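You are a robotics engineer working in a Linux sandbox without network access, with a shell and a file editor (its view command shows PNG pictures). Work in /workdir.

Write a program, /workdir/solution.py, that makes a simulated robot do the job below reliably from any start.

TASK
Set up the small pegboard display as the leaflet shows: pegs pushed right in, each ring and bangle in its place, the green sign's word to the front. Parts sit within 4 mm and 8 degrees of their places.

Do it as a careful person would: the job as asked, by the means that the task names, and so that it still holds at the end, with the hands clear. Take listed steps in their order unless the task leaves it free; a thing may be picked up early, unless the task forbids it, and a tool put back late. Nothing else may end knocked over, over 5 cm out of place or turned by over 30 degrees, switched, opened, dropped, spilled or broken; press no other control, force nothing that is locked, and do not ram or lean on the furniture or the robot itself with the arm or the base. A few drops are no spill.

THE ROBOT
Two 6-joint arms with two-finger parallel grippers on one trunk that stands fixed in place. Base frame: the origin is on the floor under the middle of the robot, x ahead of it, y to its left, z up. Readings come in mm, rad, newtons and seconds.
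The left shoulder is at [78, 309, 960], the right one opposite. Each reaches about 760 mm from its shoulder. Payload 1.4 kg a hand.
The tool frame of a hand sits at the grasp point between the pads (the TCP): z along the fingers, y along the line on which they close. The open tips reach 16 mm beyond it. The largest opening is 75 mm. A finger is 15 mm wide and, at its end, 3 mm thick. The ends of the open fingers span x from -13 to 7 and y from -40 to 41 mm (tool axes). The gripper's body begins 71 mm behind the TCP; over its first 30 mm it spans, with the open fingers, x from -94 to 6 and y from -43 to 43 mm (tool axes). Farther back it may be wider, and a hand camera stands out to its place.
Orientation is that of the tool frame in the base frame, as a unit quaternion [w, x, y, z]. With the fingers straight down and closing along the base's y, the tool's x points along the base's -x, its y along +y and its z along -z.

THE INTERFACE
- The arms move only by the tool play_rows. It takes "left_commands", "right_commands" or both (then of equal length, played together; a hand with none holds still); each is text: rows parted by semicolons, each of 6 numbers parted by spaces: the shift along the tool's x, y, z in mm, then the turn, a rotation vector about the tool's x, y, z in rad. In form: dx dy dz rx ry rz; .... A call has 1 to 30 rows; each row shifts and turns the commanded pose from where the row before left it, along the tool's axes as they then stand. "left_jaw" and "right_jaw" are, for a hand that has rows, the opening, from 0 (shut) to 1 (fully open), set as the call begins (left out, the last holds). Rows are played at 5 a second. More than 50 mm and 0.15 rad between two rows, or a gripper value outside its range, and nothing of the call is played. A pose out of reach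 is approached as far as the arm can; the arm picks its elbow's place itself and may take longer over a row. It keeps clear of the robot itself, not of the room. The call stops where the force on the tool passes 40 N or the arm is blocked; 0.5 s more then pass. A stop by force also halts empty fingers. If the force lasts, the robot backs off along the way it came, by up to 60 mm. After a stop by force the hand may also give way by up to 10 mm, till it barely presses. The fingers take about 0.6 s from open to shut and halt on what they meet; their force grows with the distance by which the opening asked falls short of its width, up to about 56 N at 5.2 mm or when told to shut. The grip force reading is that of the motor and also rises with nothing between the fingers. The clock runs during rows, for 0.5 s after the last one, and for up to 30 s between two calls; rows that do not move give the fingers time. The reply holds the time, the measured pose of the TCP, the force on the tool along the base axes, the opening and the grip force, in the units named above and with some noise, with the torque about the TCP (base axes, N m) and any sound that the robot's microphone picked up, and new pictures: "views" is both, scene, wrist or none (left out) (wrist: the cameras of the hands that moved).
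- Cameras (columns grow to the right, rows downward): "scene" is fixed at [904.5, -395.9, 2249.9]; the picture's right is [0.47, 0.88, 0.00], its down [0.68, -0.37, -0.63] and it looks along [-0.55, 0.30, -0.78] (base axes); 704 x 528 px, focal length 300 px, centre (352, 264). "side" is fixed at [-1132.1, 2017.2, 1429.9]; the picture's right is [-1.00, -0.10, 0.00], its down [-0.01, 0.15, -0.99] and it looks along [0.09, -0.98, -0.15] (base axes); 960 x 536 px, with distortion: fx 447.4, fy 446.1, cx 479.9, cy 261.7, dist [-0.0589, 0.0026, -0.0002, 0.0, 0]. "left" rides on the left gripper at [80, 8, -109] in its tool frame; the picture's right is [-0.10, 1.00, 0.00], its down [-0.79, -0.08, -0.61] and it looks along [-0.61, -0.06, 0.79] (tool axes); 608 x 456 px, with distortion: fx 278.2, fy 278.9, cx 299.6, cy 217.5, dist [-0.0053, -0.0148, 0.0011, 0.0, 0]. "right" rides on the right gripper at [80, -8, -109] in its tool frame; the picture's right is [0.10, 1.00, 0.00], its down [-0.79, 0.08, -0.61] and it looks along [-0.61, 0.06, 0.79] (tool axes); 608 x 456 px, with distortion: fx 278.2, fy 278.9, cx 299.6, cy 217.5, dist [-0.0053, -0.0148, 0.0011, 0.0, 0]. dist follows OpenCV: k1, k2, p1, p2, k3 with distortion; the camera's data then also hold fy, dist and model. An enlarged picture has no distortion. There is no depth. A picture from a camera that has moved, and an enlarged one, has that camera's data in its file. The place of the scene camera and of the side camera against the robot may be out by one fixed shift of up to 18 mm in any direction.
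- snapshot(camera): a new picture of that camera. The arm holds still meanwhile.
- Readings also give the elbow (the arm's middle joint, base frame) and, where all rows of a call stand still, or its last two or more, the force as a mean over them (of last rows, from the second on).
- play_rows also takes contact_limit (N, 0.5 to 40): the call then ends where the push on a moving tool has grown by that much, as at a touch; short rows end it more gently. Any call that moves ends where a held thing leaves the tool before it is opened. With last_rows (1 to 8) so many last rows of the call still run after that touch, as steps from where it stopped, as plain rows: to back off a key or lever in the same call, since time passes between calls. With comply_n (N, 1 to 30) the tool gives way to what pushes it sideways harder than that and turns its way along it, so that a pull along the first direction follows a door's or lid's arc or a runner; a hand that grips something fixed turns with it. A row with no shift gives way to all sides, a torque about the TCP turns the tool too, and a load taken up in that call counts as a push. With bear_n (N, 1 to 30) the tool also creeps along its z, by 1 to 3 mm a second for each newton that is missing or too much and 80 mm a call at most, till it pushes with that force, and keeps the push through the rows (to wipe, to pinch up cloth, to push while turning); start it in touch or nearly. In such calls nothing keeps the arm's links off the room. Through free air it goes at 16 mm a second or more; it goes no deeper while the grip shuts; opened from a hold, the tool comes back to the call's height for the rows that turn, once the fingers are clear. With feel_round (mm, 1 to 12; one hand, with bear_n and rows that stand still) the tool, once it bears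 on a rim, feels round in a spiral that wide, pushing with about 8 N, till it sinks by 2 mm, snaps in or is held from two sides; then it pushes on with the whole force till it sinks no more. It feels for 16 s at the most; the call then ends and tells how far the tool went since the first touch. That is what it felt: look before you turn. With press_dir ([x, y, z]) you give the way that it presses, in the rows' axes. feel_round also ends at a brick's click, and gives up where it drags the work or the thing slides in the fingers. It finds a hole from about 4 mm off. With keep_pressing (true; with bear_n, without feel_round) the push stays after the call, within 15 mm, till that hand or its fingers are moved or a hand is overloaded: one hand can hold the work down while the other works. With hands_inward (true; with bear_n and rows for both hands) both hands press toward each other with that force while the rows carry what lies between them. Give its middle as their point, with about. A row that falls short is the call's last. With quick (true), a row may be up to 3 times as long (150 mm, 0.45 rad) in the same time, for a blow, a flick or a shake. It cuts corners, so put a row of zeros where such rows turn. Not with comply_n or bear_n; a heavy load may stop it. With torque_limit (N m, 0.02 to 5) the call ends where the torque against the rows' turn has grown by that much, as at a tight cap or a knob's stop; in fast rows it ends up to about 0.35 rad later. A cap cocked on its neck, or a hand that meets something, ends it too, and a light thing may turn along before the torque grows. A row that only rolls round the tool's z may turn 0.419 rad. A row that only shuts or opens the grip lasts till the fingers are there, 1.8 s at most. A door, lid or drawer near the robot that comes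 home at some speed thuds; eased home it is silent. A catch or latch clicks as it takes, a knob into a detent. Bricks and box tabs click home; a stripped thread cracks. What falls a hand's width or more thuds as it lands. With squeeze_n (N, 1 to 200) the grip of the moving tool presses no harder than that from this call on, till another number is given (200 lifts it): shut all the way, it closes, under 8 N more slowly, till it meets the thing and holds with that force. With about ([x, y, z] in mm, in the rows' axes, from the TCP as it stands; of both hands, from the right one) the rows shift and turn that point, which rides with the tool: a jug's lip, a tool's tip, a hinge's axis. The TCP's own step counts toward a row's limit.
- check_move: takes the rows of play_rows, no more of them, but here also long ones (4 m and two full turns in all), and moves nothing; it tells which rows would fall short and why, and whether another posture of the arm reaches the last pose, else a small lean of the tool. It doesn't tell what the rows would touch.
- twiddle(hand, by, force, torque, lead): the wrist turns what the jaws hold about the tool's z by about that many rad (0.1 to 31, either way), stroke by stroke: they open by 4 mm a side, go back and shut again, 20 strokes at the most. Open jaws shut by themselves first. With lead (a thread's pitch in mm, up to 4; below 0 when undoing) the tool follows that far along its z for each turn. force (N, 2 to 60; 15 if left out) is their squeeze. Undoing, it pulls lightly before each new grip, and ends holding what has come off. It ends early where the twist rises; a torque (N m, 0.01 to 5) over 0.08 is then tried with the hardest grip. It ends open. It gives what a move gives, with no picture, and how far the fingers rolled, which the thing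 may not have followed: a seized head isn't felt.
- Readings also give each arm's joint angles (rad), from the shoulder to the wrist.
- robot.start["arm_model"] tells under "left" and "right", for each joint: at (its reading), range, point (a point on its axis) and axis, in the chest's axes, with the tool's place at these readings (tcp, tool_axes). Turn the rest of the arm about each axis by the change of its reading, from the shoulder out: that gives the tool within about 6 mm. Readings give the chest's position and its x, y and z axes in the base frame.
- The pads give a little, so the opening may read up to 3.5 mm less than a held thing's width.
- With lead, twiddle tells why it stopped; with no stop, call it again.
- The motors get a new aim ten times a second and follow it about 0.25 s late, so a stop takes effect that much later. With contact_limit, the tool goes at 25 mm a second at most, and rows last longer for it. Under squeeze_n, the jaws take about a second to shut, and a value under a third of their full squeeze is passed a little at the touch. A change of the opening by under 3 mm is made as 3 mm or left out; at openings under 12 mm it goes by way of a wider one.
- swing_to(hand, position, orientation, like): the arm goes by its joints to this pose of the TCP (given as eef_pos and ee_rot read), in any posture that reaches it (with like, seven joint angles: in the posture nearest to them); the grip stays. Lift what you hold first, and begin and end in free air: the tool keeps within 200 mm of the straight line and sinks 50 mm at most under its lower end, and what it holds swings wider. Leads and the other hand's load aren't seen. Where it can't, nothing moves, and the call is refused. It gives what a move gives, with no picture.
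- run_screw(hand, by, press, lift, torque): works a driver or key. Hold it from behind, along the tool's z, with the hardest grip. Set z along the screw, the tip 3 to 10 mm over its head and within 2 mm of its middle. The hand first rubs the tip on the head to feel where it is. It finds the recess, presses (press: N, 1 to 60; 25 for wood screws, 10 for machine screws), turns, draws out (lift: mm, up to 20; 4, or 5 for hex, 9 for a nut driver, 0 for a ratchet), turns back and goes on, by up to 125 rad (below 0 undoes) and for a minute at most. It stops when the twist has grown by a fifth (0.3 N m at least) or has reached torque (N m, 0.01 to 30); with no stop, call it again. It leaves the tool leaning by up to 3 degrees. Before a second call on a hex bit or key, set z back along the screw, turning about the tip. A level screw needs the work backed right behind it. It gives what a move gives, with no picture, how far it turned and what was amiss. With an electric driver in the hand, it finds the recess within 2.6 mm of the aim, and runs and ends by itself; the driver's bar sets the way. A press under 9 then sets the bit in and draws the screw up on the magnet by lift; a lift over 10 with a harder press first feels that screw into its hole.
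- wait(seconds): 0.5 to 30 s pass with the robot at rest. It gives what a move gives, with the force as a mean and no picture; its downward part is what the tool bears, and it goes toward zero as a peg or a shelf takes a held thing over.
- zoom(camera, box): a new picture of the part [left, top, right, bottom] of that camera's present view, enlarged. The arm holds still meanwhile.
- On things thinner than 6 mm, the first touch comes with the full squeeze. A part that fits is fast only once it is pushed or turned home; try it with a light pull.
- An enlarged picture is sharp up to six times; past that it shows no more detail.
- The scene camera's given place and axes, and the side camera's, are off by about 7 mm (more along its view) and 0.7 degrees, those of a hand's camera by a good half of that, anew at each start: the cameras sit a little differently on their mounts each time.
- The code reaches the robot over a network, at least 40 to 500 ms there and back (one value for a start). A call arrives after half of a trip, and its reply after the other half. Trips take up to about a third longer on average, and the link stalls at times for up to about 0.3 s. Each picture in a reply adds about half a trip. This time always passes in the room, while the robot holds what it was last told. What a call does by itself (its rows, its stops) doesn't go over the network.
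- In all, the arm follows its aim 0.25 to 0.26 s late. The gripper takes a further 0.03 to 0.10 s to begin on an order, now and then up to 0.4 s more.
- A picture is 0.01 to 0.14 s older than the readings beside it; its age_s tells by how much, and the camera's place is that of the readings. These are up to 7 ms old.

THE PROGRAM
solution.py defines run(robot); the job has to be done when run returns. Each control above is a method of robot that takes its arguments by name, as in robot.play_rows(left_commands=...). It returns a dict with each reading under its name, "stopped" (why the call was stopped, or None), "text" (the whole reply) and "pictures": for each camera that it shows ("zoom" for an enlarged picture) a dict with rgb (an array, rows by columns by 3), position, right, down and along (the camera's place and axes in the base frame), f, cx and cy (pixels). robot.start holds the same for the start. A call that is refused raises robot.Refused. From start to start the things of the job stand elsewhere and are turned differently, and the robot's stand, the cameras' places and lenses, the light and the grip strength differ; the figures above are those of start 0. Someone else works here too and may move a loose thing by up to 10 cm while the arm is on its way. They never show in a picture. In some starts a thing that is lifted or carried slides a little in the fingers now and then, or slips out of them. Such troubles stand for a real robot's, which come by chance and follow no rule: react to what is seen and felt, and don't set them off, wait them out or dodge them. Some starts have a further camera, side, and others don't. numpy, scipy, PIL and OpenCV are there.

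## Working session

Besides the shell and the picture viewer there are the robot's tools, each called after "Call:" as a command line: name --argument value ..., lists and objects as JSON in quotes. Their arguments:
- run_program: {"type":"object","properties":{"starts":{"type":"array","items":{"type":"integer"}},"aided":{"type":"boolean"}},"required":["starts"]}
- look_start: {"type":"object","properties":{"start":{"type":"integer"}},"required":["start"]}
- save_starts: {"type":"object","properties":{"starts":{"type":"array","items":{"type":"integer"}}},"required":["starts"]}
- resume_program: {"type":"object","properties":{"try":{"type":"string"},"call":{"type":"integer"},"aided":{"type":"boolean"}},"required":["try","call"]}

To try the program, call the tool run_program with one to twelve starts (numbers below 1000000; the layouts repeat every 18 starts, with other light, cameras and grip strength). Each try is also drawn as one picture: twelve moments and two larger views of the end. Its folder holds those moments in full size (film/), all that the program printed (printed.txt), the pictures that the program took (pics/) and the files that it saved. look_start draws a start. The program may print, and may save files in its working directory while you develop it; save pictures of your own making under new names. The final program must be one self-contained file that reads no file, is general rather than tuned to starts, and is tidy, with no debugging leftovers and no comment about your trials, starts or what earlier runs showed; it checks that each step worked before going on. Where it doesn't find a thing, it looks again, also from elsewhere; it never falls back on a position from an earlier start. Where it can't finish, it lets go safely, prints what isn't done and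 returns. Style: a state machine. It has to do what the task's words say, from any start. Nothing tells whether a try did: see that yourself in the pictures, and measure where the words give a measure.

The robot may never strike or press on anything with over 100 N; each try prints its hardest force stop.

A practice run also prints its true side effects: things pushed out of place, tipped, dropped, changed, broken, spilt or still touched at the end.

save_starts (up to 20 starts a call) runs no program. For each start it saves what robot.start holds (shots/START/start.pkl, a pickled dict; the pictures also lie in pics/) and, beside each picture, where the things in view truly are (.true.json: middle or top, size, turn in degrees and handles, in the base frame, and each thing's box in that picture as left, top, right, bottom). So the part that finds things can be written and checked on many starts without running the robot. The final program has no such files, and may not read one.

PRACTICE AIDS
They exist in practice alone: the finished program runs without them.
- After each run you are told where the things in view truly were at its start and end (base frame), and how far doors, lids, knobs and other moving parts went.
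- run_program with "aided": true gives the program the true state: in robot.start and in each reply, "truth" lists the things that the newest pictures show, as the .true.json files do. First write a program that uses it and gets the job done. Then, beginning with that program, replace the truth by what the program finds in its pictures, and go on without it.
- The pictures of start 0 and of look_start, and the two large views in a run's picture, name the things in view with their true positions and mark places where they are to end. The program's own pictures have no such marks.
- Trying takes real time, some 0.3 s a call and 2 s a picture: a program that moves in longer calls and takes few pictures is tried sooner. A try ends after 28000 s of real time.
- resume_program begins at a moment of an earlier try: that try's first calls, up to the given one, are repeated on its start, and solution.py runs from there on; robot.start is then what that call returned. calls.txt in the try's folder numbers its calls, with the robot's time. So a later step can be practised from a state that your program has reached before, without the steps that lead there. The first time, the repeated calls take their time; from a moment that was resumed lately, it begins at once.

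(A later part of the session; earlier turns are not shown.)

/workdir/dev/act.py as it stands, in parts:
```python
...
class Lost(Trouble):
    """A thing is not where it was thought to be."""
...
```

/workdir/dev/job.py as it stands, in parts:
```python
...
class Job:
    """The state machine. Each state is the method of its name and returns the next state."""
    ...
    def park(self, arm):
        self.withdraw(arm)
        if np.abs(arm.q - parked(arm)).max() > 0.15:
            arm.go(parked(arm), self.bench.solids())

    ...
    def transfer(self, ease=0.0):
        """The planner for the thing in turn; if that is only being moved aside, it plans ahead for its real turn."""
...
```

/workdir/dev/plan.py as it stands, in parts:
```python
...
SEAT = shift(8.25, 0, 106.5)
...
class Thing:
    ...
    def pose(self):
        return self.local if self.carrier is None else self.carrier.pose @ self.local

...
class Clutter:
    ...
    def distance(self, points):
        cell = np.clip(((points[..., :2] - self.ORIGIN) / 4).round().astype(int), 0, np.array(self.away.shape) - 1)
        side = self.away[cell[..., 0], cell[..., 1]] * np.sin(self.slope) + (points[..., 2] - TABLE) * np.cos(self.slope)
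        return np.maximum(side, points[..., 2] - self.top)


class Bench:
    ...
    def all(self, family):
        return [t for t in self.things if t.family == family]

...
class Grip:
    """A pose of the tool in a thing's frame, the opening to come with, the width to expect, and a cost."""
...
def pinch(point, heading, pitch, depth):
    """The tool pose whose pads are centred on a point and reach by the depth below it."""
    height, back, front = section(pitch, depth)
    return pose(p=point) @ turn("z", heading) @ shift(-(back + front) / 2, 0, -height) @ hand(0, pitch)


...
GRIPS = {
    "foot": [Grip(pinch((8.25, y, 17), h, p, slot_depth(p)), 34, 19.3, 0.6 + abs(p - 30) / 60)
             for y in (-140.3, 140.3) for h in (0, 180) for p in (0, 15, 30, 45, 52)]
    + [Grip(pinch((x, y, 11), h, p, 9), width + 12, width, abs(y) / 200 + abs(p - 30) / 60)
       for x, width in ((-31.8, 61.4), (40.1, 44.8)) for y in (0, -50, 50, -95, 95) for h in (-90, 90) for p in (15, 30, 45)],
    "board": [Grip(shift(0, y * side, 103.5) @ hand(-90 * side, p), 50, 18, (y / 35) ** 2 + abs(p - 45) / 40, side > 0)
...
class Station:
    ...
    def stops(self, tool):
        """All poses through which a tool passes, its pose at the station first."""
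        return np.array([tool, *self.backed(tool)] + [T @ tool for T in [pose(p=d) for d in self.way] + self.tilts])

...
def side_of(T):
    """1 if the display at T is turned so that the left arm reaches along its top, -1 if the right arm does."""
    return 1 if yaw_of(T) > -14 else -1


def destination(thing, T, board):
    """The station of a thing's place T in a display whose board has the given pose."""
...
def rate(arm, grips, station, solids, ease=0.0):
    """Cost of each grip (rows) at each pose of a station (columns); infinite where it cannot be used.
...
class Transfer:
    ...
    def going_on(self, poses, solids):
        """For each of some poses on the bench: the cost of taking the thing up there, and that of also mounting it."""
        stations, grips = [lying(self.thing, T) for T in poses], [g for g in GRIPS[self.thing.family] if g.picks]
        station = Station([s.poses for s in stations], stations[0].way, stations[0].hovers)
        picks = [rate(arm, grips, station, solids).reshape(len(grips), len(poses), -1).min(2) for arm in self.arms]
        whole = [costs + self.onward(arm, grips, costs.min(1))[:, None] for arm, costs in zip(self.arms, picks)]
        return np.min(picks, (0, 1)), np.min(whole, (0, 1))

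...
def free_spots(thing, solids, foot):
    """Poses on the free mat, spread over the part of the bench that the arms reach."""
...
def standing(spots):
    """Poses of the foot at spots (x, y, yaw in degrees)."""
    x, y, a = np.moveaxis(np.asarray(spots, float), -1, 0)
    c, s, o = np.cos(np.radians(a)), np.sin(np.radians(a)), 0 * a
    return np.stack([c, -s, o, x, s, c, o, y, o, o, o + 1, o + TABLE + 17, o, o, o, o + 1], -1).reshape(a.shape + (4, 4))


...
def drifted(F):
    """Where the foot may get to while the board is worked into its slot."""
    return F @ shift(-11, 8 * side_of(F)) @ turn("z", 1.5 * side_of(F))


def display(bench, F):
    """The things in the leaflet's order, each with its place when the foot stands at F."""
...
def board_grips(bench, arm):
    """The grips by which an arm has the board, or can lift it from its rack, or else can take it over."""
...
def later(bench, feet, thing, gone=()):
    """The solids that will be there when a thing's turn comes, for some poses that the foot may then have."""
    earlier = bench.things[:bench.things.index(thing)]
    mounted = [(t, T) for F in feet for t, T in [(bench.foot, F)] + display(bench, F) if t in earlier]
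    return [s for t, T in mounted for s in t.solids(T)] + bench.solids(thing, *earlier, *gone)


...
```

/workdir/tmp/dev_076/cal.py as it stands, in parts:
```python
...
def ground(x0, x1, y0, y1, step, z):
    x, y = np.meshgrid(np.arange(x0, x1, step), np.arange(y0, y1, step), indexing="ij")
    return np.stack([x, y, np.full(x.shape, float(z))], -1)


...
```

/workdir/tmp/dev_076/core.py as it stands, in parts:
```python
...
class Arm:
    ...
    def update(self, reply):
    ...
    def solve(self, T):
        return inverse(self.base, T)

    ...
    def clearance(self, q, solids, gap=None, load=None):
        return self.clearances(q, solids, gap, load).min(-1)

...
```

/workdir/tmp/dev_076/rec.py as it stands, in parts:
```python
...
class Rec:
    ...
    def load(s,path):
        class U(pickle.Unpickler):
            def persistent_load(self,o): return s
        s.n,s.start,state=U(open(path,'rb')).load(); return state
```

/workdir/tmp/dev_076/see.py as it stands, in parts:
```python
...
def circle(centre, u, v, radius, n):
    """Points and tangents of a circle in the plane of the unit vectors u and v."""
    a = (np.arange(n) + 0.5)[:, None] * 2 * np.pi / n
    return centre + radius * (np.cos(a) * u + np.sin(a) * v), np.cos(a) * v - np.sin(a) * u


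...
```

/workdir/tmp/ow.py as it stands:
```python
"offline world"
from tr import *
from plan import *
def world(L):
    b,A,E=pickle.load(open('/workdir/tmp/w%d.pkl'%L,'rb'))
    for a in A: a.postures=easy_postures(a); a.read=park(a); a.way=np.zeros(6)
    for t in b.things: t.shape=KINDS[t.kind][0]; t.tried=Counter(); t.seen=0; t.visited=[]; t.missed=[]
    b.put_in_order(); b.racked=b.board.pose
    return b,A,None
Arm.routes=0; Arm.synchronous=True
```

```bash
cd /workdir; grep -n " foot \|^\[.*foot" runs/072_start136/log.txt | grep goal | cut -c1-200; cd tmp; export OMP_NUM_THREADS=1 OPENBLAS_NUM_THREADS=1; cat > e3.py <<'EOF'
from ow import *
import plan
b,A,_=world(10)
for a in A: a.read=park(a)
lead=A[1]; arms=[lead,lead.other]
hard = [b.board, b.shelf, *b.all("cone"), *b.all("ring"), b.all("bangle")[-1], b.sign]
loose=b.things[2:]
def parts(spot):
    F=standing(np.array(spot,float)); out=[]
    for thing in hard:
        grips, users, feet = [g for g in GRIPS[thing.family] if g.places], arms, [F, drifted(F)]
        if thing is b.board:
            users, feet = [arm for arm in arms if arm.sign == side_of(F)], [F]
            grips = board_grips(b, users[0])
        costs=[]
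        for S in feet:
            station, solids = destination(thing, dict(display(b, S))[thing], S @ SEAT), later(b, [S], thing, loose)
            c=[]
            for bend in (station.bend,0):
                station.bend=bend
                c.append(min(rate(arm, grips, station, solids).min() for arm in users))
            costs.append(c)
        out.append('%s %s'%(thing.kind,np.max(costs,0).round(1)))
    print(spot,' '.join(out))
for s in ([484,-179,-36],[500,-120,-28],[520,-104,-28],[520,-104,-36],[540,-104,-32],[560,-134,-28],[580,-164,-32],[540,-164,-36]): parts(s)
EOF
python e3.py
```

```text
131:[360]   foot [ 678.75  -70.23 -156.55] goal [ 556.   -191.08  -40.  ]
139:[381]   foot [ 676.04  -68.17 -153.55] goal [ 556.   -191.08  -40.  ]
147:[405]   foot [ 676.61  -65.13 -100.19] goal [ 556.   -191.08  -40.  ]
155:[432]   foot [672.55 -63.74 -47.72] goal [ 556.   -191.08  -40.  ]
163:[457]   foot [ 554.5  -190.76  -40.56] goal [ 556.   -191.08  -40.  ]
[484, -179, -36] board [0.5 0.5] shelf [2. 2.] cone [2. 2.] cone [1.4 1.4] ring [2.5 2.5] ring [3. 3.] purple [3. 3.] sign [0.6 0.6]
[500, -120, -28] board [0.5 0.5] shelf [1.6 1.6] cone [2.7 2.7] cone [1.5 1.5] ring [inf inf] ring [3.1 3.1] purple [inf inf] sign [0.7 0.7]
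[520, -104, -28] board [0.5 0.5] shelf [1.5 1.5] cone [3.1 3.1] cone [1.5 1.5] ring [inf inf] ring [3.2 3.2] purple [3.8 3.8] sign [0.8 0.8]
[520, -104, -36] board [0.4 0.4] shelf [1.9 1.9] cone [inf 3.4] cone [1.8 1.8] ring [inf inf] ring [inf inf] purple [1.8 1.8] sign [0.7 0.7]
[540, -104, -32] board [0.5 0.5] shelf [1.4 1.4] cone [3.6 3.6] cone [1.9 1.9] ring [inf inf] ring [3.9 3.9] purple [inf inf] sign [0.8 0.8]
[560, -134, -28] board [0.7 0.7] shelf [1.5 1.5] cone [inf inf] cone [1.7 1.7] ring [inf inf] ring [3.4 3.4] purple [inf inf] sign [1.1 1.1]
[580, -164, -32] board [0.8 0.8] shelf [1.4 1.4] cone [inf inf] cone [1.9 1.9] ring [inf inf] ring [3.5 3.5] purple [inf inf] sign [1.2 1.2]
[540, -164, -36] board [0.5 0.5] shelf [1.4 1.4] cone [2.8 2.8] cone [1.5 1.5] ring [inf inf] ring [3.2 3.2] purple [3.5 3.5] sign [0.8 0.8]
```

```bash
cd /workdir/tmp; export OMP_NUM_THREADS=1 OPENBLAS_NUM_THREADS=1; cat > mp.py <<'EOF'
"map of a bench"
from ow import *
def bmap(b,extra=(),spots=(),out='map.png',texts=()):
    G=ground(100,900,-620,620,1.5,TABLE+6); im=np.full(G.shape[:2]+(3,),255,np.uint8)
    for s in b.clutter[:1]: im[s.distance(G)<0]=(200,200,200)
    for s in extra: im[s.distance(G)<0]=(200,230,255)
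    for s in b.solids(clutter=False): im[s.distance(G)<0]=(90,90,90)
    im=np.ascontiguousarray(im[::-1,::-1])
    px=lambda p:(int(im.shape[1]-1-(p[1]+620)/1.5),int(im.shape[0]-1-(p[0]-100)/1.5))
    for t in b.things: cv2.putText(im,t.kind[:4],px(t.pose[:3,3]),0,.4,(0,0,200),1)
    for T,c in spots: cv2.circle(im,px(T[:3,3]),4,(0,160,0) if np.isfinite(c) else (0,0,255),-1)
    for x in range(200,900,100): cv2.putText(im,str(x),px((x,615)),0,.35,(0,0,0),1)
    for y in range(-600,601,100): cv2.putText(im,str(y),px((105,y)),0,.35,(0,0,0),1)
    cv2.imwrite(out,im)
EOF
cat > e2.py <<'EOF'
from mp import *
import job,act
from job import *
act.Lost.__init__=lambda s,*a: None
d,state=pickle.load(open('dry10.pkl','rb'))
j=Job.__new__(Job); j.__dict__.update(d)
b=j.bench; th=j.step.thing
plan=j.transfer(0)
spots=free_spots(th,plan.solids+plan.later+j.aside,b.foot.pose)
picks,costs=plan.going_on(spots,plan.later)
print(len(spots),picks,costs)
bmap(b,j.aside,list(zip(spots,picks)))
EOF
python e2.py
```

```text
3 [inf inf inf] [inf inf inf]
```

View /workdir/tmp/map.png

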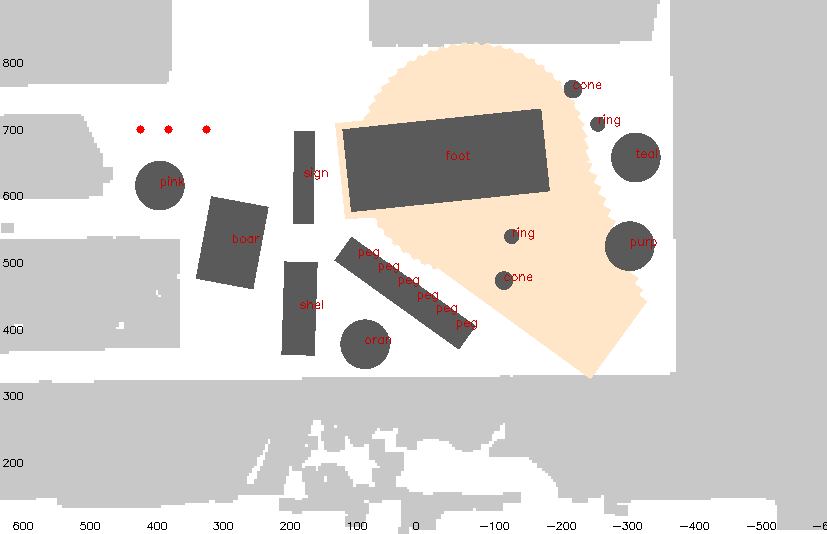

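```bash
cd /workdir/tmp; export OMP_NUM_THREADS=1 OPENBLAS_NUM_THREADS=1; cat > e3.py <<'EOF'
from ow import *
import plan
b,A,_=world(10)
for a in A: a.read=park(a)
lead=A[1]; arms=[lead,lead.other]
loose=b.things[2:]
grips=[Grip(pinch((0, 0, 0), 0, p, 3.2), 33, 22.7) for p in (-44,-42,-40,-38, -36, -33, -30)]
def parts(spot):
    F=standing(np.array(spot,float))
    for thing in b.all('ring')[:1]:
        for S in [F,drifted(F)]:
            station, solids = destination(thing, dict(display(b, S))[thing], S @ SEAT), later(b, [S], thing, loose)
            station.bend=0
            for arm in A[:1]:
                c=rate(arm, grips, station, solids)
                q=[arm.solve(station.poses[k]@g.pose)[2] for g,k in zip(grips,c.argmin(1))]
                print(spot,arm.name,c.min(1).round(1),np.round(q,2))
for s in ([556,-191,-40],[540,-164,-36],[540,-180,-40],[520,-180,-40],[520,-160,-36],[520,-150,-40]): parts(s)
EOF
python e3.py; sed -n 1,400p /workdir/dev/core.py | grep -n "FIN\b\|PALM\|def hand_balls" ; sed -n '/^FIN/,/^def arm_balls/p' /workdir/dev/core.py
```

```text
[556, -191, -40] left [inf inf inf inf inf inf inf] [0.24 0.24 0.24 0.24 0.24 0.24 0.24]
[556, -191, -40] left [inf inf inf inf inf inf inf] [0.24 0.24 0.24 0.24 0.24 0.24 0.24]
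[540, -164, -36] left [inf inf inf inf inf inf inf] [0.24 0.24 0.24 0.24 0.24 0.24 0.24]
[540, -164, -36] left [inf inf inf inf inf inf inf] [0.24 0.24 0.24 0.24 0.24 0.24 0.24]
[540, -180, -40] left [inf inf inf inf inf inf inf] [0.24 0.24 0.24 0.24 0.24 0.24 0.24]
[540, -180, -40] left [inf inf inf inf inf inf inf] [0.24 0.24 0.24 0.24 0.24 0.24 0.24]
[520, -180, -40] left [inf inf inf inf inf inf inf] [0.24 0.24 0.24 0.24 0.24 0.24 0.24]
[520, -180, -40] left [inf inf inf inf inf inf inf] [0.24 0.24 0.24 0.24 0.24 0.24 0.24]
[520, -160, -36] left [inf inf inf inf inf inf inf] [0.24 0.24 0.24 0.24 0.24 0.24 0.24]
[520, -160, -36] left [inf inf inf inf inf inf inf] [0.24 0.24 0.24 0.24 0.24 0.24 0.24]
[520, -150, -40] left [inf inf inf inf inf inf inf] [0.24 0.24 0.24 0.24 0.24 0.24 0.24]
[520, -150, -40] left [inf inf inf inf inf inf inf] [0.24 0.24 0.24 0.24 0.24 0.24 0.24]
167:FIN = np.array([(x, 0.9 * r - 2, z, r) for x, z, r in (
171:PALM = np.array([(x, y, -82, 13) for x in (-82, -58, -32, -7) for y in (-31, 0, 31)]
176:def hand_balls(gap):
178:    fin = FIN + [0, gap / 2, 0, 0]
179:    return np.vstack([fin * [1, -1, 1, 1], fin, PALM])
FIN = np.array([(x, 0.9 * r - 2, z, r) for x, z, r in (
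    (-3, 12, 4), (2, 12, 4), (-8, 3, 5), (1, 3, 5), (-14, -9, 6), (0, -9, 6), (-22, -22, 7), (-2, -22, 7), (-33, -30, 9),
    (-3, -37, 9), (-48, -42, 10), (-27, -55, 11), (-5, -55, 11), (-82, -67, 12), (-65, -55, 12))]
    + [(-89, 4, -66, 6), (-89, 20, -66, 6)])
PALM = np.array([(x, y, -82, 13) for x in (-82, -58, -32, -7) for y in (-31, 0, 31)]
                + [(-44, 0, -115, 32), (-44, 0, -150, 32), (-44, 0, -180, 32), (-82, 0, -102, 15),
                   (20, 0, -105, 13), (55, 0, -115, 13), (96, 0, -126, 24)], float)


def hand_balls(gap):
    """Spheres (x, y, z, radius) in the tool frame that stand for the gripper and its camera."""
    fin = FIN + [0, gap / 2, 0, 0]
    return np.vstack([fin * [1, -1, 1, 1], fin, PALM])


def arm_balls(base, q, balls):
```

```bash
cd /workdir; cat dev/core.py
```

```text
import cv2
import numpy as np
from scipy.optimize import least_squares
from scipy.spatial.transform import Rotation

TABLE = 740.0
UP = np.array([0.0, 0.0, 1.0])
CORNERS = np.array([(x, y, z) for x in (-1, 1) for y in (-1, 1) for z in (-1, 1)], float)


# ---------------------------------------------------------------- geometry

def pose(R=None, p=None):
    T = np.eye(4)
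    if R is not None:
        T[:3, :3] = R
    if p is not None:
        T[:3, 3] = p
    return T


def shift(x=0.0, y=0.0, z=0.0):
    return pose(p=[x, y, z])


def rot(vector):
    return cv2.Rodrigues(np.asarray(vector, float))[0]


def log(R):
    return Rotation.from_matrix(R).as_rotvec()


def turn(axis, degrees):
    return pose(rot(np.eye(3)["xyz".index(axis)] * np.radians(degrees)))


def inv(T):
    return np.linalg.inv(T)


def apply(T, points):
    return np.asarray(points, float) @ T[:3, :3].T + T[:3, 3]


def moved(T, by):
    """The pose T shifted along the base axes."""
    return pose(p=by) @ T


def unit(v):
    return v / np.maximum(np.linalg.norm(v, axis=-1, keepdims=True), 1e-9)


def wrap(angle):
    return (angle + np.pi) % (2 * np.pi) - np.pi


def yaw_of(T):
    return np.degrees(np.arctan2(T[1, 0], T[0, 0]))


def angle_between(a, b):
    return np.degrees(np.arccos(np.clip(unit(a) @ unit(b), -1, 1)))


def differ(A, B, distance, degrees):
    """Whether two poses are farther apart than a distance or an angle."""
    return np.linalg.norm((A - B)[:3, 3]) > distance or np.linalg.norm(log(A[:3, :3].T @ B[:3, :3])) > np.radians(degrees)


def hand(heading, pitch, roll=0.0):
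    """Tool orientation: fingers leaning by pitch from straight down toward the heading."""
    return turn("z", heading) @ turn("y", 180 - pitch) @ turn("z", roll)


def between(A, B, step=4.0, angle=0.03):
    """Poses on the straight way from A (left out) to B."""
    w, d = log(A[:3, :3].T @ B[:3, :3]), B[:3, 3] - A[:3, 3]
    n = max(1, int(np.ceil(max(np.linalg.norm(d) / step, np.linalg.norm(w) / angle))))
    return [pose(A[:3, :3] @ rot(w * k / n), A[:3, 3] + d * k / n) for k in range(1, n + 1)]


# ---------------------------------------------------------------- kinematics

JOINTS = [0, 1, 3, 4, 5, 6]
LOW = np.array([-2.5, -1.535, 0.30, -1.535, 0.035, -2.059])
HIGH = np.array([2.5, 2.059, 3.054, 1.535, 3.106, 2.059])
SHOULDER, UPPER, FOREARM, CRANK, WRIST, REACH, OFFSET = 20.0, 264.0, 252.2, 0.2402, 74.0, 166.4, 44.0


def chain(base, q):
    """Joint points, joint axes and tool pose for joint angles q (..., 6) of an arm with this base pose."""
    q = np.asarray(q, float)
    c, s = np.cos(q[..., :1]), np.sin(q[..., :1])
    out, side = np.concatenate([c, s, 0 * c], -1), np.concatenate([-s, c, 0 * c], -1)

    def lean(a):
        return out * np.sin(a)[..., None] + UP * np.cos(a)[..., None]

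    a = q[..., 1] + q[..., 2] + q[..., 3]
    shoulder = SHOULDER * out
    elbow = shoulder + UPPER * lean(q[..., 1])
    knuckle = elbow + FOREARM * lean(q[..., 1] + q[..., 2] - CRANK)
    z1, x1 = lean(a), lean(a + np.pi / 2)
    wrist = knuckle + WRIST * z1
    c, s = np.sin(q[..., 4:5]), -np.cos(q[..., 4:5])
    y1, z = side * c + z1 * s, z1 * c - side * s
    c, s = np.cos(q[..., 5:]), np.sin(q[..., 5:])
    x, y = x1 * c + y1 * s, y1 * c - x1 * s
    T = np.zeros(q.shape[:-1] + (4, 4))
    T[..., :3, :] = np.stack([x, y, z, wrist + REACH * z + OFFSET * x], -1)
    T[..., 3, 3] = 1
    points = np.stack([0 * out, shoulder, elbow, knuckle, wrist, wrist], -2)
    return apply(base, points), np.stack([UP + 0 * out, side, side, side, x1, z], -2) @ base[:3, :3].T, base @ T


def forward(base, q):
    return chain(base, q)[2]


def jacobian(base, q, point=None):
    points, axes, T = chain(base, q)
    point = T[:3, 3] if point is None else point
    return np.vstack([np.cross(axes, point - points).T, axes.T])


def inverse(base, T):
    """Joint angles for tool poses T (..., 4, 4); out of reach they break the elbow's limit."""
    T = inv(base) @ T
    x, z = T[..., :3, 0], T[..., :3, 2]
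    w = T[..., :3, 3] - REACH * z - OFFSET * x
    q0 = np.arctan2(w[..., 1], w[..., 0])
    out = np.stack([np.cos(q0), np.sin(q0), 0 * q0], -1)
    side = np.cross(UP, out)
    b = np.arcsin(np.clip(-(z * side).sum(-1), -1, 1))
    a = np.arctan2((z * out).sum(-1), z[..., 2])
    z1 = out * np.sin(a)[..., None] + UP * np.cos(a)[..., None]
    y1 = side * np.cos(b)[..., None] + z1 * np.sin(b)[..., None]
    q5 = np.arctan2((x * y1).sum(-1), (x * np.cross(side, z1)).sum(-1))
    k = w - WRIST * z1
    r, h = (k * out).sum(-1) - SHOULDER, k[..., 2]
    bend = np.arccos(np.clip((r * r + h * h - UPPER ** 2 - FOREARM ** 2) / (2 * UPPER * FOREARM), -1, 1))
    q1 = np.arctan2(r, h) - np.arctan2(FOREARM * np.sin(bend), UPPER + FOREARM * np.cos(bend))
    return np.stack([q0, q1, bend + CRANK, wrap(a - q1 - bend - CRANK), b + np.pi / 2, q5], -1)


def slack(q):
    """Distance in rad from the nearest joint limit; the stretched elbow counts as one."""
    return np.minimum(q - LOW - [0, 0, 0.15, 0, 0.1, 0], HIGH - q - [0, 0, 0, 0, 0.1, 0]).min(-1)


def gravity(base, q):
    """Torque (N m) of the arm's own weight on each joint."""
    points, axes, T = chain(base, q)
    tool = T[..., :3, 3] - 30 * T[..., :3, 0] - 100 * T[..., :3, 2]
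    middles = [(points[..., i, :] + points[..., i + 1, :]) / 2 for i in range(1, 5)] + [tool]
    torque = np.zeros(np.shape(q))
    for last, (mass, middle) in enumerate(zip((1.2, 1.0, 0.45, 0.4, 0.7), middles), 1):
        arm = np.cross(middle[..., None, :] - points, -9.81e-3 * mass * UP)
        torque += (arm * axes).sum(-1) * (np.arange(6) <= last)
    return torque


# ---------------------------------------------------------------- collision model

FIN = np.array([(x, 0.9 * r - 2, z, r) for x, z, r in (
    (-3, 12, 4), (2, 12, 4), (-8, 3, 5), (1, 3, 5), (-14, -9, 6), (0, -9, 6), (-22, -22, 7), (-2, -22, 7), (-33, -30, 9),
    (-3, -37, 9), (-48, -42, 10), (-27, -55, 11), (-5, -55, 11), (-82, -67, 12), (-65, -55, 12))]
    + [(-89, 4, -66, 6), (-89, 20, -66, 6)])
PALM = np.array([(x, y, -82, 13) for x in (-82, -58, -32, -7) for y in (-31, 0, 31)]
                + [(-44, 0, -115, 32), (-44, 0, -150, 32), (-44, 0, -180, 32), (-82, 0, -102, 15),
                   (20, 0, -105, 13), (55, 0, -115, 13), (96, 0, -126, 24)], float)


def hand_balls(gap):
    """Spheres (x, y, z, radius) in the tool frame that stand for the gripper and its camera."""
    fin = FIN + [0, gap / 2, 0, 0]
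    return np.vstack([fin * [1, -1, 1, 1], fin, PALM])


def arm_balls(base, q, balls):
    """Centres (..., n, 3) and radii of the arm's spheres together with the tool's spheres."""
    points, axes, T = chain(base, q)
    shoulder, elbow, knuckle, wrist = (points[..., i, :] for i in (1, 2, 3, 4))
    links = ([shoulder + (elbow - shoulder) * t for t in (0.1, 0.4, 0.7, 1.0)]
             + [elbow + (knuckle - elbow) * t for t in (0.25, 0.5, 0.75, 1.0)]
             + [wrist - 62 * axes[..., 4, :], (wrist + knuckle) / 2 - 45 * axes[..., 4, :]])
    tool = balls[:, :3] @ np.swapaxes(T[..., :3, :3], -1, -2) + T[..., None, :3, 3]
    return np.concatenate([np.stack(links, -2), tool], -2), np.r_[[45] * 4, [40] * 4, 42, 30, balls[:, 3]]


class Box:
    """A solid box, given by the pose of its middle and its half size."""

    def __init__(self, T, half):
        self.pose, self.half = T, np.array(half, float)
        span = np.abs(T[:3, :3]) @ self.half
        self.low, self.high = T[:3, 3] - span, T[:3, 3] + span

    def beyond(self, local):
        return np.abs(local) - self.half

    def distance(self, points):
        d = np.moveaxis(self.beyond((points - self.pose[:3, 3]) @ self.pose[:3, :3]), -1, 0).copy()
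        return np.linalg.norm(np.maximum(d, 0), axis=0) + np.minimum(d.max(0), 0)

    def balls(self, radius):
        """Spheres that fill the solid."""
        radius = min(radius, max(self.half))
        ticks = [np.linspace(-1, 1, int(np.ceil(max(h - radius, 0) * 1.6 / radius)) + 1) * max(h - radius, 0)
                 for h in self.half]
        grid = apply(self.pose, np.stack(np.meshgrid(*ticks), -1).reshape(-1, 3))
        return np.c_[grid, np.full(len(grid), radius)][self.distance(grid) < 0]

    def crossing(self, eye, points):
        """Where the lines from the eye (0) to the points (1) enter and leave the box."""
        start = apply(inv(self.pose), eye)
        way = apply(inv(self.pose), points) - start
        way = np.where(np.abs(way) < 1e-9, 1e-9, way)
        a, b = (-self.half - start) / way, (self.half - start) / way
        return np.maximum(np.minimum(a, b).max(1), 0), np.minimum(np.maximum(a, b).min(1), 0.995)

    def hides(self, eye, points):
        """Which points have the solid between them and the eye."""
        return np.less(*self.crossing(eye, points))


class Can(Box):
    """A cylinder about z, which may have a bore."""
    bore = -np.inf

    def bored(self, radius):
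        self.bore = radius
        return self

    def beyond(self, local):
        r = np.hypot(local[..., 0], local[..., 1])
        return np.stack([np.maximum(r - self.half[0], self.bore - r), np.abs(local[..., 2]) - self.half[2]], -1)

    def hides(self, eye, points):
        hit = super().hides(eye, points)
        if hit.any():
            along = np.linspace(*self.crossing(eye, points[hit]), 24)[..., None]
            hit[hit] = (self.distance(eye + along * (points[hit] - eye)) < 0).any(0)
        return hit


def distances(centres, radii, solids):
    """Least distance of spheres (..., n) from each of the solids (..., k); far ones count as 30 mm away."""
    flat = centres.reshape(-1, len(radii), 3)
    low, high = flat.min(0) - radii[:, None] - 30, flat.max(0) + radii[:, None] + 30
    found = np.full(centres.shape[:-2] + (len(solids),), 30.0)
    for k, solid in enumerate(solids):
        near = np.all((solid.high > low) & (solid.low < high), 1)
        if near.any():
            found[..., k] = (solid.distance(centres[..., near, :]) - radii[near]).min(-1)
    return found


def least_distance(centres, radii, solids):
    return distances(centres, radii, solids).min(-1, initial=30.0)


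TRUNK = [Box(shift(0, 0, 830), (162, 520, 28)), Box(shift(-60, 0, 1200), (55, 70, 330)),
         Box(shift(60, 300, 900), (50, 50, 65)), Box(shift(60, -300, 900), (50, 50, 65))]


# ---------------------------------------------------------------- one arm

class Trouble(Exception):
    """A step could not be done as planned."""


BAND = np.array([3.0, 12.5, 6.0, 11.0, 7.5, 5.5]) / 1000
STIFFNESS = np.array([80.0, 80.0, 80.0, 10.0, 10.0, 10.0])
SWEEP = np.array([1.0, 1.0, 1.0, 0.7, 0.5, 0.3])


class Arm:
    """One arm. Poses given to it and taken from it are true ones: readings plus the calibrated errors."""

    def __init__(self, robot, name):
        self.robot, self.name = robot, name
        self.sign = 1 if name == "left" else -1
        self.base = self.stand = shift(60.0, 300.0 * self.sign, round(robot.start["chest position"][2]))
        self.offset, self.play, self.flex = np.zeros(6), np.zeros(6), np.zeros(6)
        self.bias, self.way = np.zeros(6), np.zeros(6)
        self.other, self.read, self.grey = None, None, np.zeros(3)
        self.load, self.forces, self.routes, self.synchronous = np.zeros((0, 4)), {}, 0, True
        self.update(robot.start)
        self.command = forward(self.stand, self.read)
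        picture = robot.start["pictures"][name]
        self.mount = inv(self.command) @ camera_pose(picture)

    def update(self, reply):
        q = np.array(reply[self.name + "_joint angles"])[JOINTS]
        if self.name == "left":
            q = q * [-1, 1, 1, 1, -1, -1] + [0, 0, 0, 0, np.pi, 0]
        w, x, y, z = reply[self.name + "_ee_rot"]
        T = forward(self.stand, q)
        miss = np.r_[reply[self.name + "_eef_pos"] - T[:3, 3],
                     log(Rotation.from_quat([x, y, z, w]).as_matrix() @ T[:3, :3].T)]
        weight = np.array([10, 10, 10, 1500, 1500, 1500.0])
        rows = np.vstack([jacobian(self.stand, q) * weight[:, None], np.eye(6) * 2500])
        q = q + np.linalg.lstsq(rows, np.r_[miss * weight, np.zeros(6)], rcond=None)[0]
        if self.read is not None:
            self.way = np.clip(self.way + (q - self.read) / 0.003, -1, 1)
        self.read = q
        self.gap = reply[self.name + "_finger_gap"]
        self.force = np.array(reply.get(self.name + "_mean force", reply[self.name + "_force"]))

    def effort(self, q):
        """Joint torques (N m) for the forces that the tool is to exert: (point of the tool, force) by name."""
        points, axes, T = chain(self.base, q)
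        torque = np.zeros(np.shape(q))
        for point, force in self.forces.values():
            torque += (np.cross((T[..., :3, :3] @ point + T[..., :3, 3])[..., None, :] - points, force) * axes).sum(-1)
        return torque / 1000

    def strain(self, q, way, effort=None):
        """The side of its backlash that each joint lies on, and the torque on it."""
        torque = gravity(self.base, q) - (self.effort(q) if effort is None else effort)
        return np.clip(torque / [0.1, 0.1, 0.1, 0.03, 0.03, 0.03] - way, -1, 1), torque

    def error(self, q, way, effort=None):
        side, torque = self.strain(q, way, effort)
        return self.offset + self.play * side + self.flex * torque

    def aim(self, read):
        """The command under which the joints stay at these readings."""
        return read + self.bias + self.effort(read) / STIFFNESS

    @property
    def lag(self):
        """How far the command lies beyond what holds the joints where they are."""
        return inverse(self.stand, self.command) - self.aim(self.read)

    @property
    def q(self):
        return self.read + self.error(self.read, self.way)

    @property
    def pose(self):
        return forward(self.base, self.q)

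    def to_read(self, q, way=0.0):
        return q - self.error(q, way)

    def solve(self, T):
        return inverse(self.base, T)

    def room(self, q):
        """How far true joint angles q are from the limits, which hold for the readings."""
        return slack(self.to_read(q))

    def clearances(self, q, solids, gap=None, load=None):
        """Distances (mm) of the arm and what it holds from the table, the trunk, its own shoulder and each solid."""
        balls = hand_balls(self.gap if gap is None else gap)
        centres, radii = arm_balls(self.base, q, np.vstack([balls, self.load if load is None else load]))
        table, others = (centres[..., 2] - radii).min(-1) - TABLE + 3, distances(centres, radii, solids)
        centres, radii = arm_balls(self.stand, self.to_read(q), balls)
        own = np.linalg.norm(centres[..., 10:, None, :] - centres[..., None, :2, :], axis=-1) - radii[10:, None] - radii[:2]
        robot = [table, least_distance(centres[..., 4:, :], radii[4:] + 14 * (radii[4:] > 35), TRUNK), own.min((-1, -2))]
        return np.concatenate([np.stack(robot, -1), others], -1)

    def clearance(self, q, solids, gap=None, load=None):
        return self.clearances(q, solids, gap, load).min(-1)

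    def apart(self, q, gap=None, load=None, other=None):
        """Least distance from the other arm."""
        load = self.load if load is None else load
        mine, r = arm_balls(self.base, q, np.vstack([hand_balls(self.gap if gap is None else gap), load]))
        o = self.other
        theirs, s = arm_balls(o.base, o.q if other is None else other, np.vstack([hand_balls(o.gap), o.load]))
        square = (mine ** 2).sum(-1)[..., None] + (theirs ** 2).sum(-1) - 2 * mine @ theirs.T
        return (np.sqrt(np.maximum(square, 0)) - r[:, None] - s).min((-1, -2))

    def route(self, goal, solids, margin=18.0, upright=None):
        """A free way through joint space to the goal, as a list of corners."""
        start = self.q

        def free(q):
            return np.c_[self.clearances(q, solids), self.apart(q) - 15]

        ends = np.array([start, goal])
        near = free(ends) - 2
        if upright is not None:
            least_upright = min(0.9, (forward(self.base, ends)[:, 2, :3] @ upright).min() - 0.05)

        def advance(a, b):
            """The farthest free point on the straight way from a to b."""
            line = np.linspace(a, b, int(np.abs(b - a).max() / 0.025) + 2)
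            for first in range(1, len(line), 24):
                q = line[first:first + 24]
                need = np.minimum(margin, (near + 60 * np.abs(q[:, None] - ends).max(-1, keepdims=True)).min(1))
                barred = np.any(free(q) < need, 1)
                if upright is not None:
                    barred |= forward(self.base, q)[:, 2, :3] @ upright < least_upright
                if barred.any():
                    return line[max(first + barred.argmax() - 3, 0)]
            return b

        def grow(tree, aim):
            way = min(tree, key=lambda w: np.linalg.norm((w[-1] - aim) * SWEEP))
            tree.append(way + [advance(way[-1], aim)])
            return tree[-1]

        def shortened(way):
            """Leaves out the corners that are not needed."""
            if len(way) < 3:
                return way
            k = next(k for k in range(len(way) - 1, 0, -1) if k == 1 or advance(way[0], way[k]) is way[k])
            return way[:1] + shortened(way[k:])

        if advance(start, goal) is goal:
            return [goal]
        random = np.random.default_rng(self.routes)
        trees, self.routes = [[[start]], [[goal]]], self.routes + 1
        for spread in np.geomspace(0.15, 1.0, 24):
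            vias = start + (goal - start) * random.uniform(0, 1, (60, 1)) + random.normal(0, spread, (60, 6))
            shifted = np.tile(forward(self.base, ends), (30, 1, 1))
            shifted[:, :3, 3] += random.normal((-50, 0, 120), 150, (60, 3)) * (spread + 0.15)
            vias = random.permutation(np.vstack([vias, self.solve(shifted)]))
            vias = vias[(self.room(vias) > 0.05) & (free(vias).min(1) > margin + 2)]
            for k, via in enumerate(vias[:30]):
                out = grow(trees[k % 2], via)
                back = grow(trees[1 - k % 2], out[-1])
                if back[-1] is out[-1]:
                    way = (out + back[-2::-1])[::1 - 2 * (k % 2)]
                    halves = [q for a, b in zip(way, way[1:]) for q in (a, (a + b) / 2)]
                    return shortened(halves + [goal])[1:]
            margin = max(margin - 0.5, 10.0)
        raise Trouble("no free way for the %s arm" % self.name)

    def rows(self, commands):
        """Text rows that take the commanded pose through the given commanded joint angles."""
        text, self.played = [], [self.command]
        for T in forward(self.stand, np.clip(commands, LOW + 0.004, HIGH - 0.004)):
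            step = inv(self.command) @ T
            row = np.r_[step[:3, 3].round(3), log(step[:3, :3]).round(6)]
            self.command = self.command @ pose(rot(row[3:]), row[:3])
            self.played.append(self.command)
            text.append(" ".join("%.6f" % v for v in row))
        return "; ".join(text)

    def spaced(self, commands, step, start=None):
        """Commanded joint angles, evenly spaced so that no row is longer than the step."""
        path = [inverse(self.stand, self.command) if start is None else start]
        for q in commands:
            path += list(np.linspace(path[-1], q, int(np.abs(q - path[-1]).max() / 0.01) + 2)[1:])
        path = np.array(path)
        T = forward(self.stand, path)
        travel = np.linalg.norm(np.diff(T[:, :3, 3], axis=0), axis=1) / step
        swing = np.linalg.norm(np.diff(T[:, :3, :3], axis=0), axis=(1, 2)) / np.sqrt(2) / 0.12
        length = np.r_[0, np.cumsum(np.maximum(np.maximum(travel, swing), np.abs(np.diff(path, axis=0)).max(1) / 0.15))]
        n = max(1, int(np.ceil(length[-1])))
        ticks = np.arange(1, n + 1, dtype=float)
        if n > 2:
            ticks = np.r_[0.4, ticks[:-1], n - 0.5, n - 0.15, n]
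        return np.stack([np.interp(ticks * length[-1] / n, length, path[:, j]) for j in range(6)], -1)

    def primed(self, commands, step):
        """Like spaced, but the first command, which takes up the slack of the joints, gets rows of its own."""
        return np.vstack([self.spaced(commands[:1], 20.0), self.spaced(commands, step, commands[0])])

    def send(self, commands, **options):
        """Plays commanded joint angles; tells whether all of them ran."""
        if "jaw" in options:
            options[self.name + "_jaw"] = float(np.clip(options.pop("jaw") / 75.0, 0, 1))
        for first in range(0, len(commands), 30):
            options[self.name + "_commands"] = self.rows(commands[first:first + 30])
            try:
                reply = self.robot.play_rows(**options)
            except self.robot.Refused as refusal:
                self.command = self.played[0]
                raise Trouble("the %s arm refuses: %s" % (self.name, refusal))
            if not self.take(reply):
                return False
        return True

    def take(self, reply):
        self.update(reply)
        self.other.update(reply)
        self.reply = reply
        if reply["stopped"] or "reach" in reply["text"]:
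            self.command, self.synchronous = forward(self.stand, self.read), False
            return False
        return True

    def synchronise(self):
        """After a stop the robot's commanded pose is known only roughly; this sets it to the one that is noted."""
        x, y, z, w = Rotation.from_matrix(self.command[:3, :3]).as_quat()
        try:
            reply = self.robot.swing_to(hand=self.name, position=self.command[:3, 3].tolist(), orientation=[w, x, y, z],
                                        like=self.reply[self.name + "_joint angles"])
        except self.robot.Refused:
            return
        self.synchronous = self.take(reply)

    def lead(self, path):
        """Commands for the start and the end of each step of a path: each joint is led in the way that it goes."""
        way, last, commands = self.way.copy(), self.q, []
        for q in path:
            way = np.clip(way + (q - last) / 0.003, -1, 1)
            commands += [self.aim(self.to_read(end, way)) + BAND * way for end in (last, q)]
            last = q
        return commands, way

    def follow(self, path, step=35.0, learn=0.5, **options):
        """Moves through true joint angles; tells whether it got to the end without a stop."""
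        dense = [self.q]
        for q in path:
            dense += list(np.linspace(dense[-1], q, int(np.abs(q - dense[-1]).max() / 0.03) + 2)[1:])
        commands, way = self.lead(dense[1:])
        before = self.read
        if not self.send(self.primed(commands, step), **options):
            return False
        sure = (np.abs(way) == 1) & (np.abs(self.read - before) > 0.01)
        self.bias += np.where(sure, learn * (self.lag - BAND * way), 0)
        self.way = np.where(sure, way, self.way)
        return True

    def line(self, goal, step=20.0, **options):
        """Moves the tool straight to a pose."""
        path = self.solve(np.array(between(self.pose, goal, 8.0, 0.05)))
        if self.room(path).min() < min(-0.02, self.room(self.q) - 0.02):
            raise Trouble("the %s arm does not reach" % self.name)
        return self.follow(path, step, **options)

    def go(self, goal, solids, step=40.0, **options):
        """Moves by a free way to a pose or to true joint angles."""
        goal = self.solve(goal) if np.ndim(goal) == 2 else np.asarray(goal, float)
        if self.room(goal) < -0.02:
            raise Trouble("the %s arm does not reach" % self.name)
        self.escape(solids)
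        if not self.follow(self.route(goal, solids, **options), step) or self.short_of(forward(self.base, goal)):
            raise Trouble("the %s arm was held up on its way" % self.name)
        if not self.synchronous and self.clearance(self.q, solids) > 15:
            self.synchronise()

    def short_of(self, goal):
        return np.linalg.norm(self.pose[:3, 3] - goal[:3, 3]) > 28

    def escape(self, solids):
        """Steps straight away from what the arm is touching or nearly touching."""
        for _ in range(4):
            T = self.pose
            ways = unit(np.array([UP, -T[:3, 2], UP - T[:3, 2], (-1, 0, 0), (-1, 0, 1), (0, 1, 1), (0, -1, 1), (1, 0, 1)]))
            q = self.solve(np.array([[moved(T, d * way) for d in (0, 5, 10, 16)] for way in ways]))
            free = np.minimum(self.clearance(q, solids), 12) - 100 * (self.room(q) < min(0, self.room(self.q)) - 0.01)
            k = int(free.sum(1).argmax())
            if free[k, 0] > 3 or free[k, -1] < free[k, 0] + 2 or not self.line(moved(T, 16 * ways[k]), 8.0):
                return

    def rest(self, rows=0, **options):
        """Takes the lead off all joints, so that friction holds the arm where it is, and waits for some rows."""
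        return self.send(list(self.spaced([self.aim(self.read)], 10.0)) + [self.aim(self.read)] * rows, **options)

    def settle(self, goal, point=(0, 0, 0), tolerance=0.7, lever=40.0, weights=None, tries=14):
        """Nudges single joints until a point of the tool is where the goal pose has it."""
        scale = np.diag([1, 1, 1, lever, lever, lever])
        if weights is not None:
            scale[:3, :3] = weights
        extra, misses = np.full(6, -0.002), []
        for _ in range(tries):
            T = self.pose
            here = apply(T, point)
            miss = scale @ np.r_[apply(goal, point) - here, log(goal[:3, :3] @ T[:3, :3].T)]
            misses.append(np.linalg.norm(miss))
            if misses[-1] < tolerance or (len(misses) > 4 and min(misses[-4:]) > max(0.8 * misses[-5], 2.0)):
                break
            rows = scale @ jacobian(self.base, self.q, here)
            choices = []
            for mask in SUBSETS:
                step = np.zeros(6)
                step[mask] = np.linalg.lstsq(rows[:, mask], miss, rcond=None)[0]
                noise = (0.0012 * np.linalg.norm(rows[:, mask])) ** 2
                choices.append((np.sum((miss - rows @ step) ** 2) + 0.5 * noise + 1e3 * step @ step, step))
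            step = min(choices, key=lambda c: c[0])[1]
            way, before = np.sign(step), self.read
            backlash = self.error(before, np.where(way == 0, self.way, way)) - self.error(before, self.way)
            commands = [self.aim(before + part - backlash) + way * (BAND + extra) for part in (0, step)]
            if not self.send(self.primed(commands, 10.0)):
                return np.inf
            went = (self.read - before) * way
            short = np.abs(step - backlash) - went
            extra += np.where(way != 0, np.clip(np.where(went < 0.0005, 0.002, 0.5 * short), -0.002, 0.003), 0)
            self.bias += np.where((way != 0) & (went > 0.001), 0.25 * (self.lag - BAND * way), 0)
        else:
            T = self.pose
            miss = scale @ np.r_[apply(goal, point) - apply(T, point), log(goal[:3, :3] @ T[:3, :3].T)]
        return np.linalg.norm(miss)

    def grip(self, gap, squeeze=200, rows=5):
        """Sets the fingers while the arm stands still."""
        self.rest(rows, jaw=gap, squeeze_n=squeeze)


SUBSETS = [np.array([bool(n >> j & 1) for j in range(6)]) for n in range(1, 64)]


def camera_pose(picture):
    axes = np.array([picture["right"], picture["down"], picture["along"]]).T
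    return pose(Rotation.from_matrix(axes).as_matrix(), picture["position"])
```

Call:
look_start --start 10

```text
clock: 0.0
left_eef_pos: [278.8, 434.5, 990.6]
left_ee_rot: [-0.009, -0.003, 1.0, 0.007]
left_force: [0.5, 0.2, 1.0]
left_wrist_torque: [0.03, 0.04, -0.02]
left_finger_gap: 75.0
left_gripper_force: 0.0
left_joint angles: [-0.463, 0.096, 0.0, 1.684, 1.37, 1.592, -0.456]
left_elbow: [100.1, 320.0, 1223.0]
right_eef_pos: [240.2, -488.4, 966.4]
right_ee_rot: [-0.002, 0.002, 1.0, -0.008]
right_force: [0.2, -0.6, 0.1]
right_wrist_torque: [-0.02, 0.04, -0.03]
right_finger_gap: 75.0
right_gripper_force: 0.1
right_joint angles: [-0.693, 0.075, 0.0, 1.803, 1.257, 1.585, -0.688]
right_elbow: [91.0, -325.2, 1222.9]
chest position: [-0.1, 0.1, 960.0]
chest axes: [[1.0, 0.0004, 0.0], [-0.0004, 1.0, 0.0], [0.0, 0.0, 1.0]]
pictures: runs/078_start10/pics/000_scene.png, runs/078_start10/pics/000_right.png, runs/078_start10/pics/000_left.png, runs/078_start10/pics/000_side.png
```

View /workdir/runs/078_start10/pics/000_scene.png

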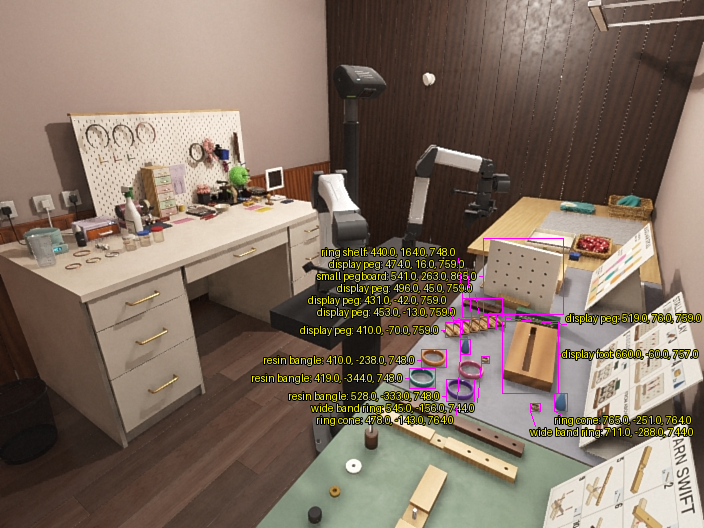

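View /workdir/runs/072_start136/film.png

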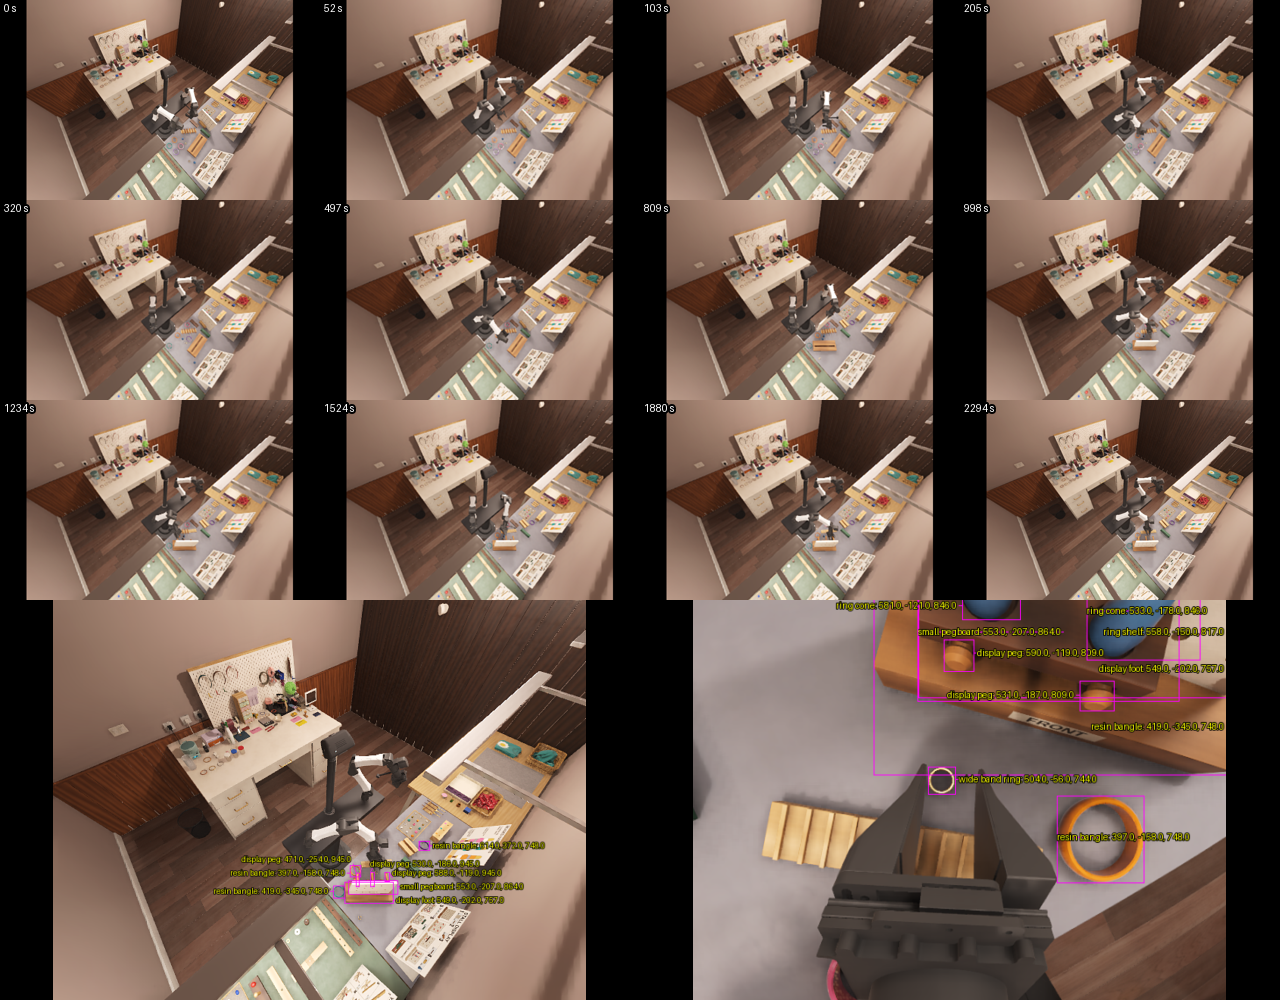

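```bash
cd /workdir/tmp; export OMP_NUM_THREADS=1 OPENBLAS_NUM_THREADS=1; cat > e3.py <<'EOF'
from ow import *
import plan
b,A,_=world(10)
for a in A: a.read=park(a)
loose=b.things[2:]
P=(-40,-38, -36, -33, -30)
grips=[Grip(pinch((0, 0, 0), 0, p, 3.2), 33, 22.7) for p in P]
arm=A[0]
def parts(spot):
    F=standing(np.array(spot,float)); thing=b.all('ring')[0]
    station, solids = destination(thing, dict(display(b, F))[thing], F @ SEAT), later(b, [F], thing, loose)
    print(spot)
    for g,p in zip(grips[:2],P):
        tools=station.poses@g.pose; st=station.stops(tools); q=arm.solve(st)
        room=arm.room(q).min(0); fr=arm.clearance(q,solids,33,np.zeros((0,4)))
        for k in range(24):
            if room[k]>-0.15 and fr[:,k].min()>-8:
                rel=(inv(F@SEAT)@tools[k])[:3,2]
                print('  ',p,'head %.0f'%np.degrees(np.arctan2(rel[1],rel[0])),'room %.2f'%room[k],'free',fr[:,k].round(1),'q',q[0,k].round(2))
for s in ([556,-191,-40],[540,-164,-36],[520,-150,-40],[484,-179,-36]): parts(s)
EOF
python e3.py
```

```text
[556, -191, -40]
[540, -164, -36]
[520, -150, -40]
[484, -179, -36]
   -40 head -60 room -0.07 free [ 2.7 13.2  3.1  1.5 -0. ] q [-0.5   1.16  0.78  0.9   2.21 -2.07]
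   -38 head -60 room -0.06 free [ 2.6 12.9  1.  -0.4 -1.8] q [-0.51  1.18  0.73  0.96  2.18 -2.07]
```

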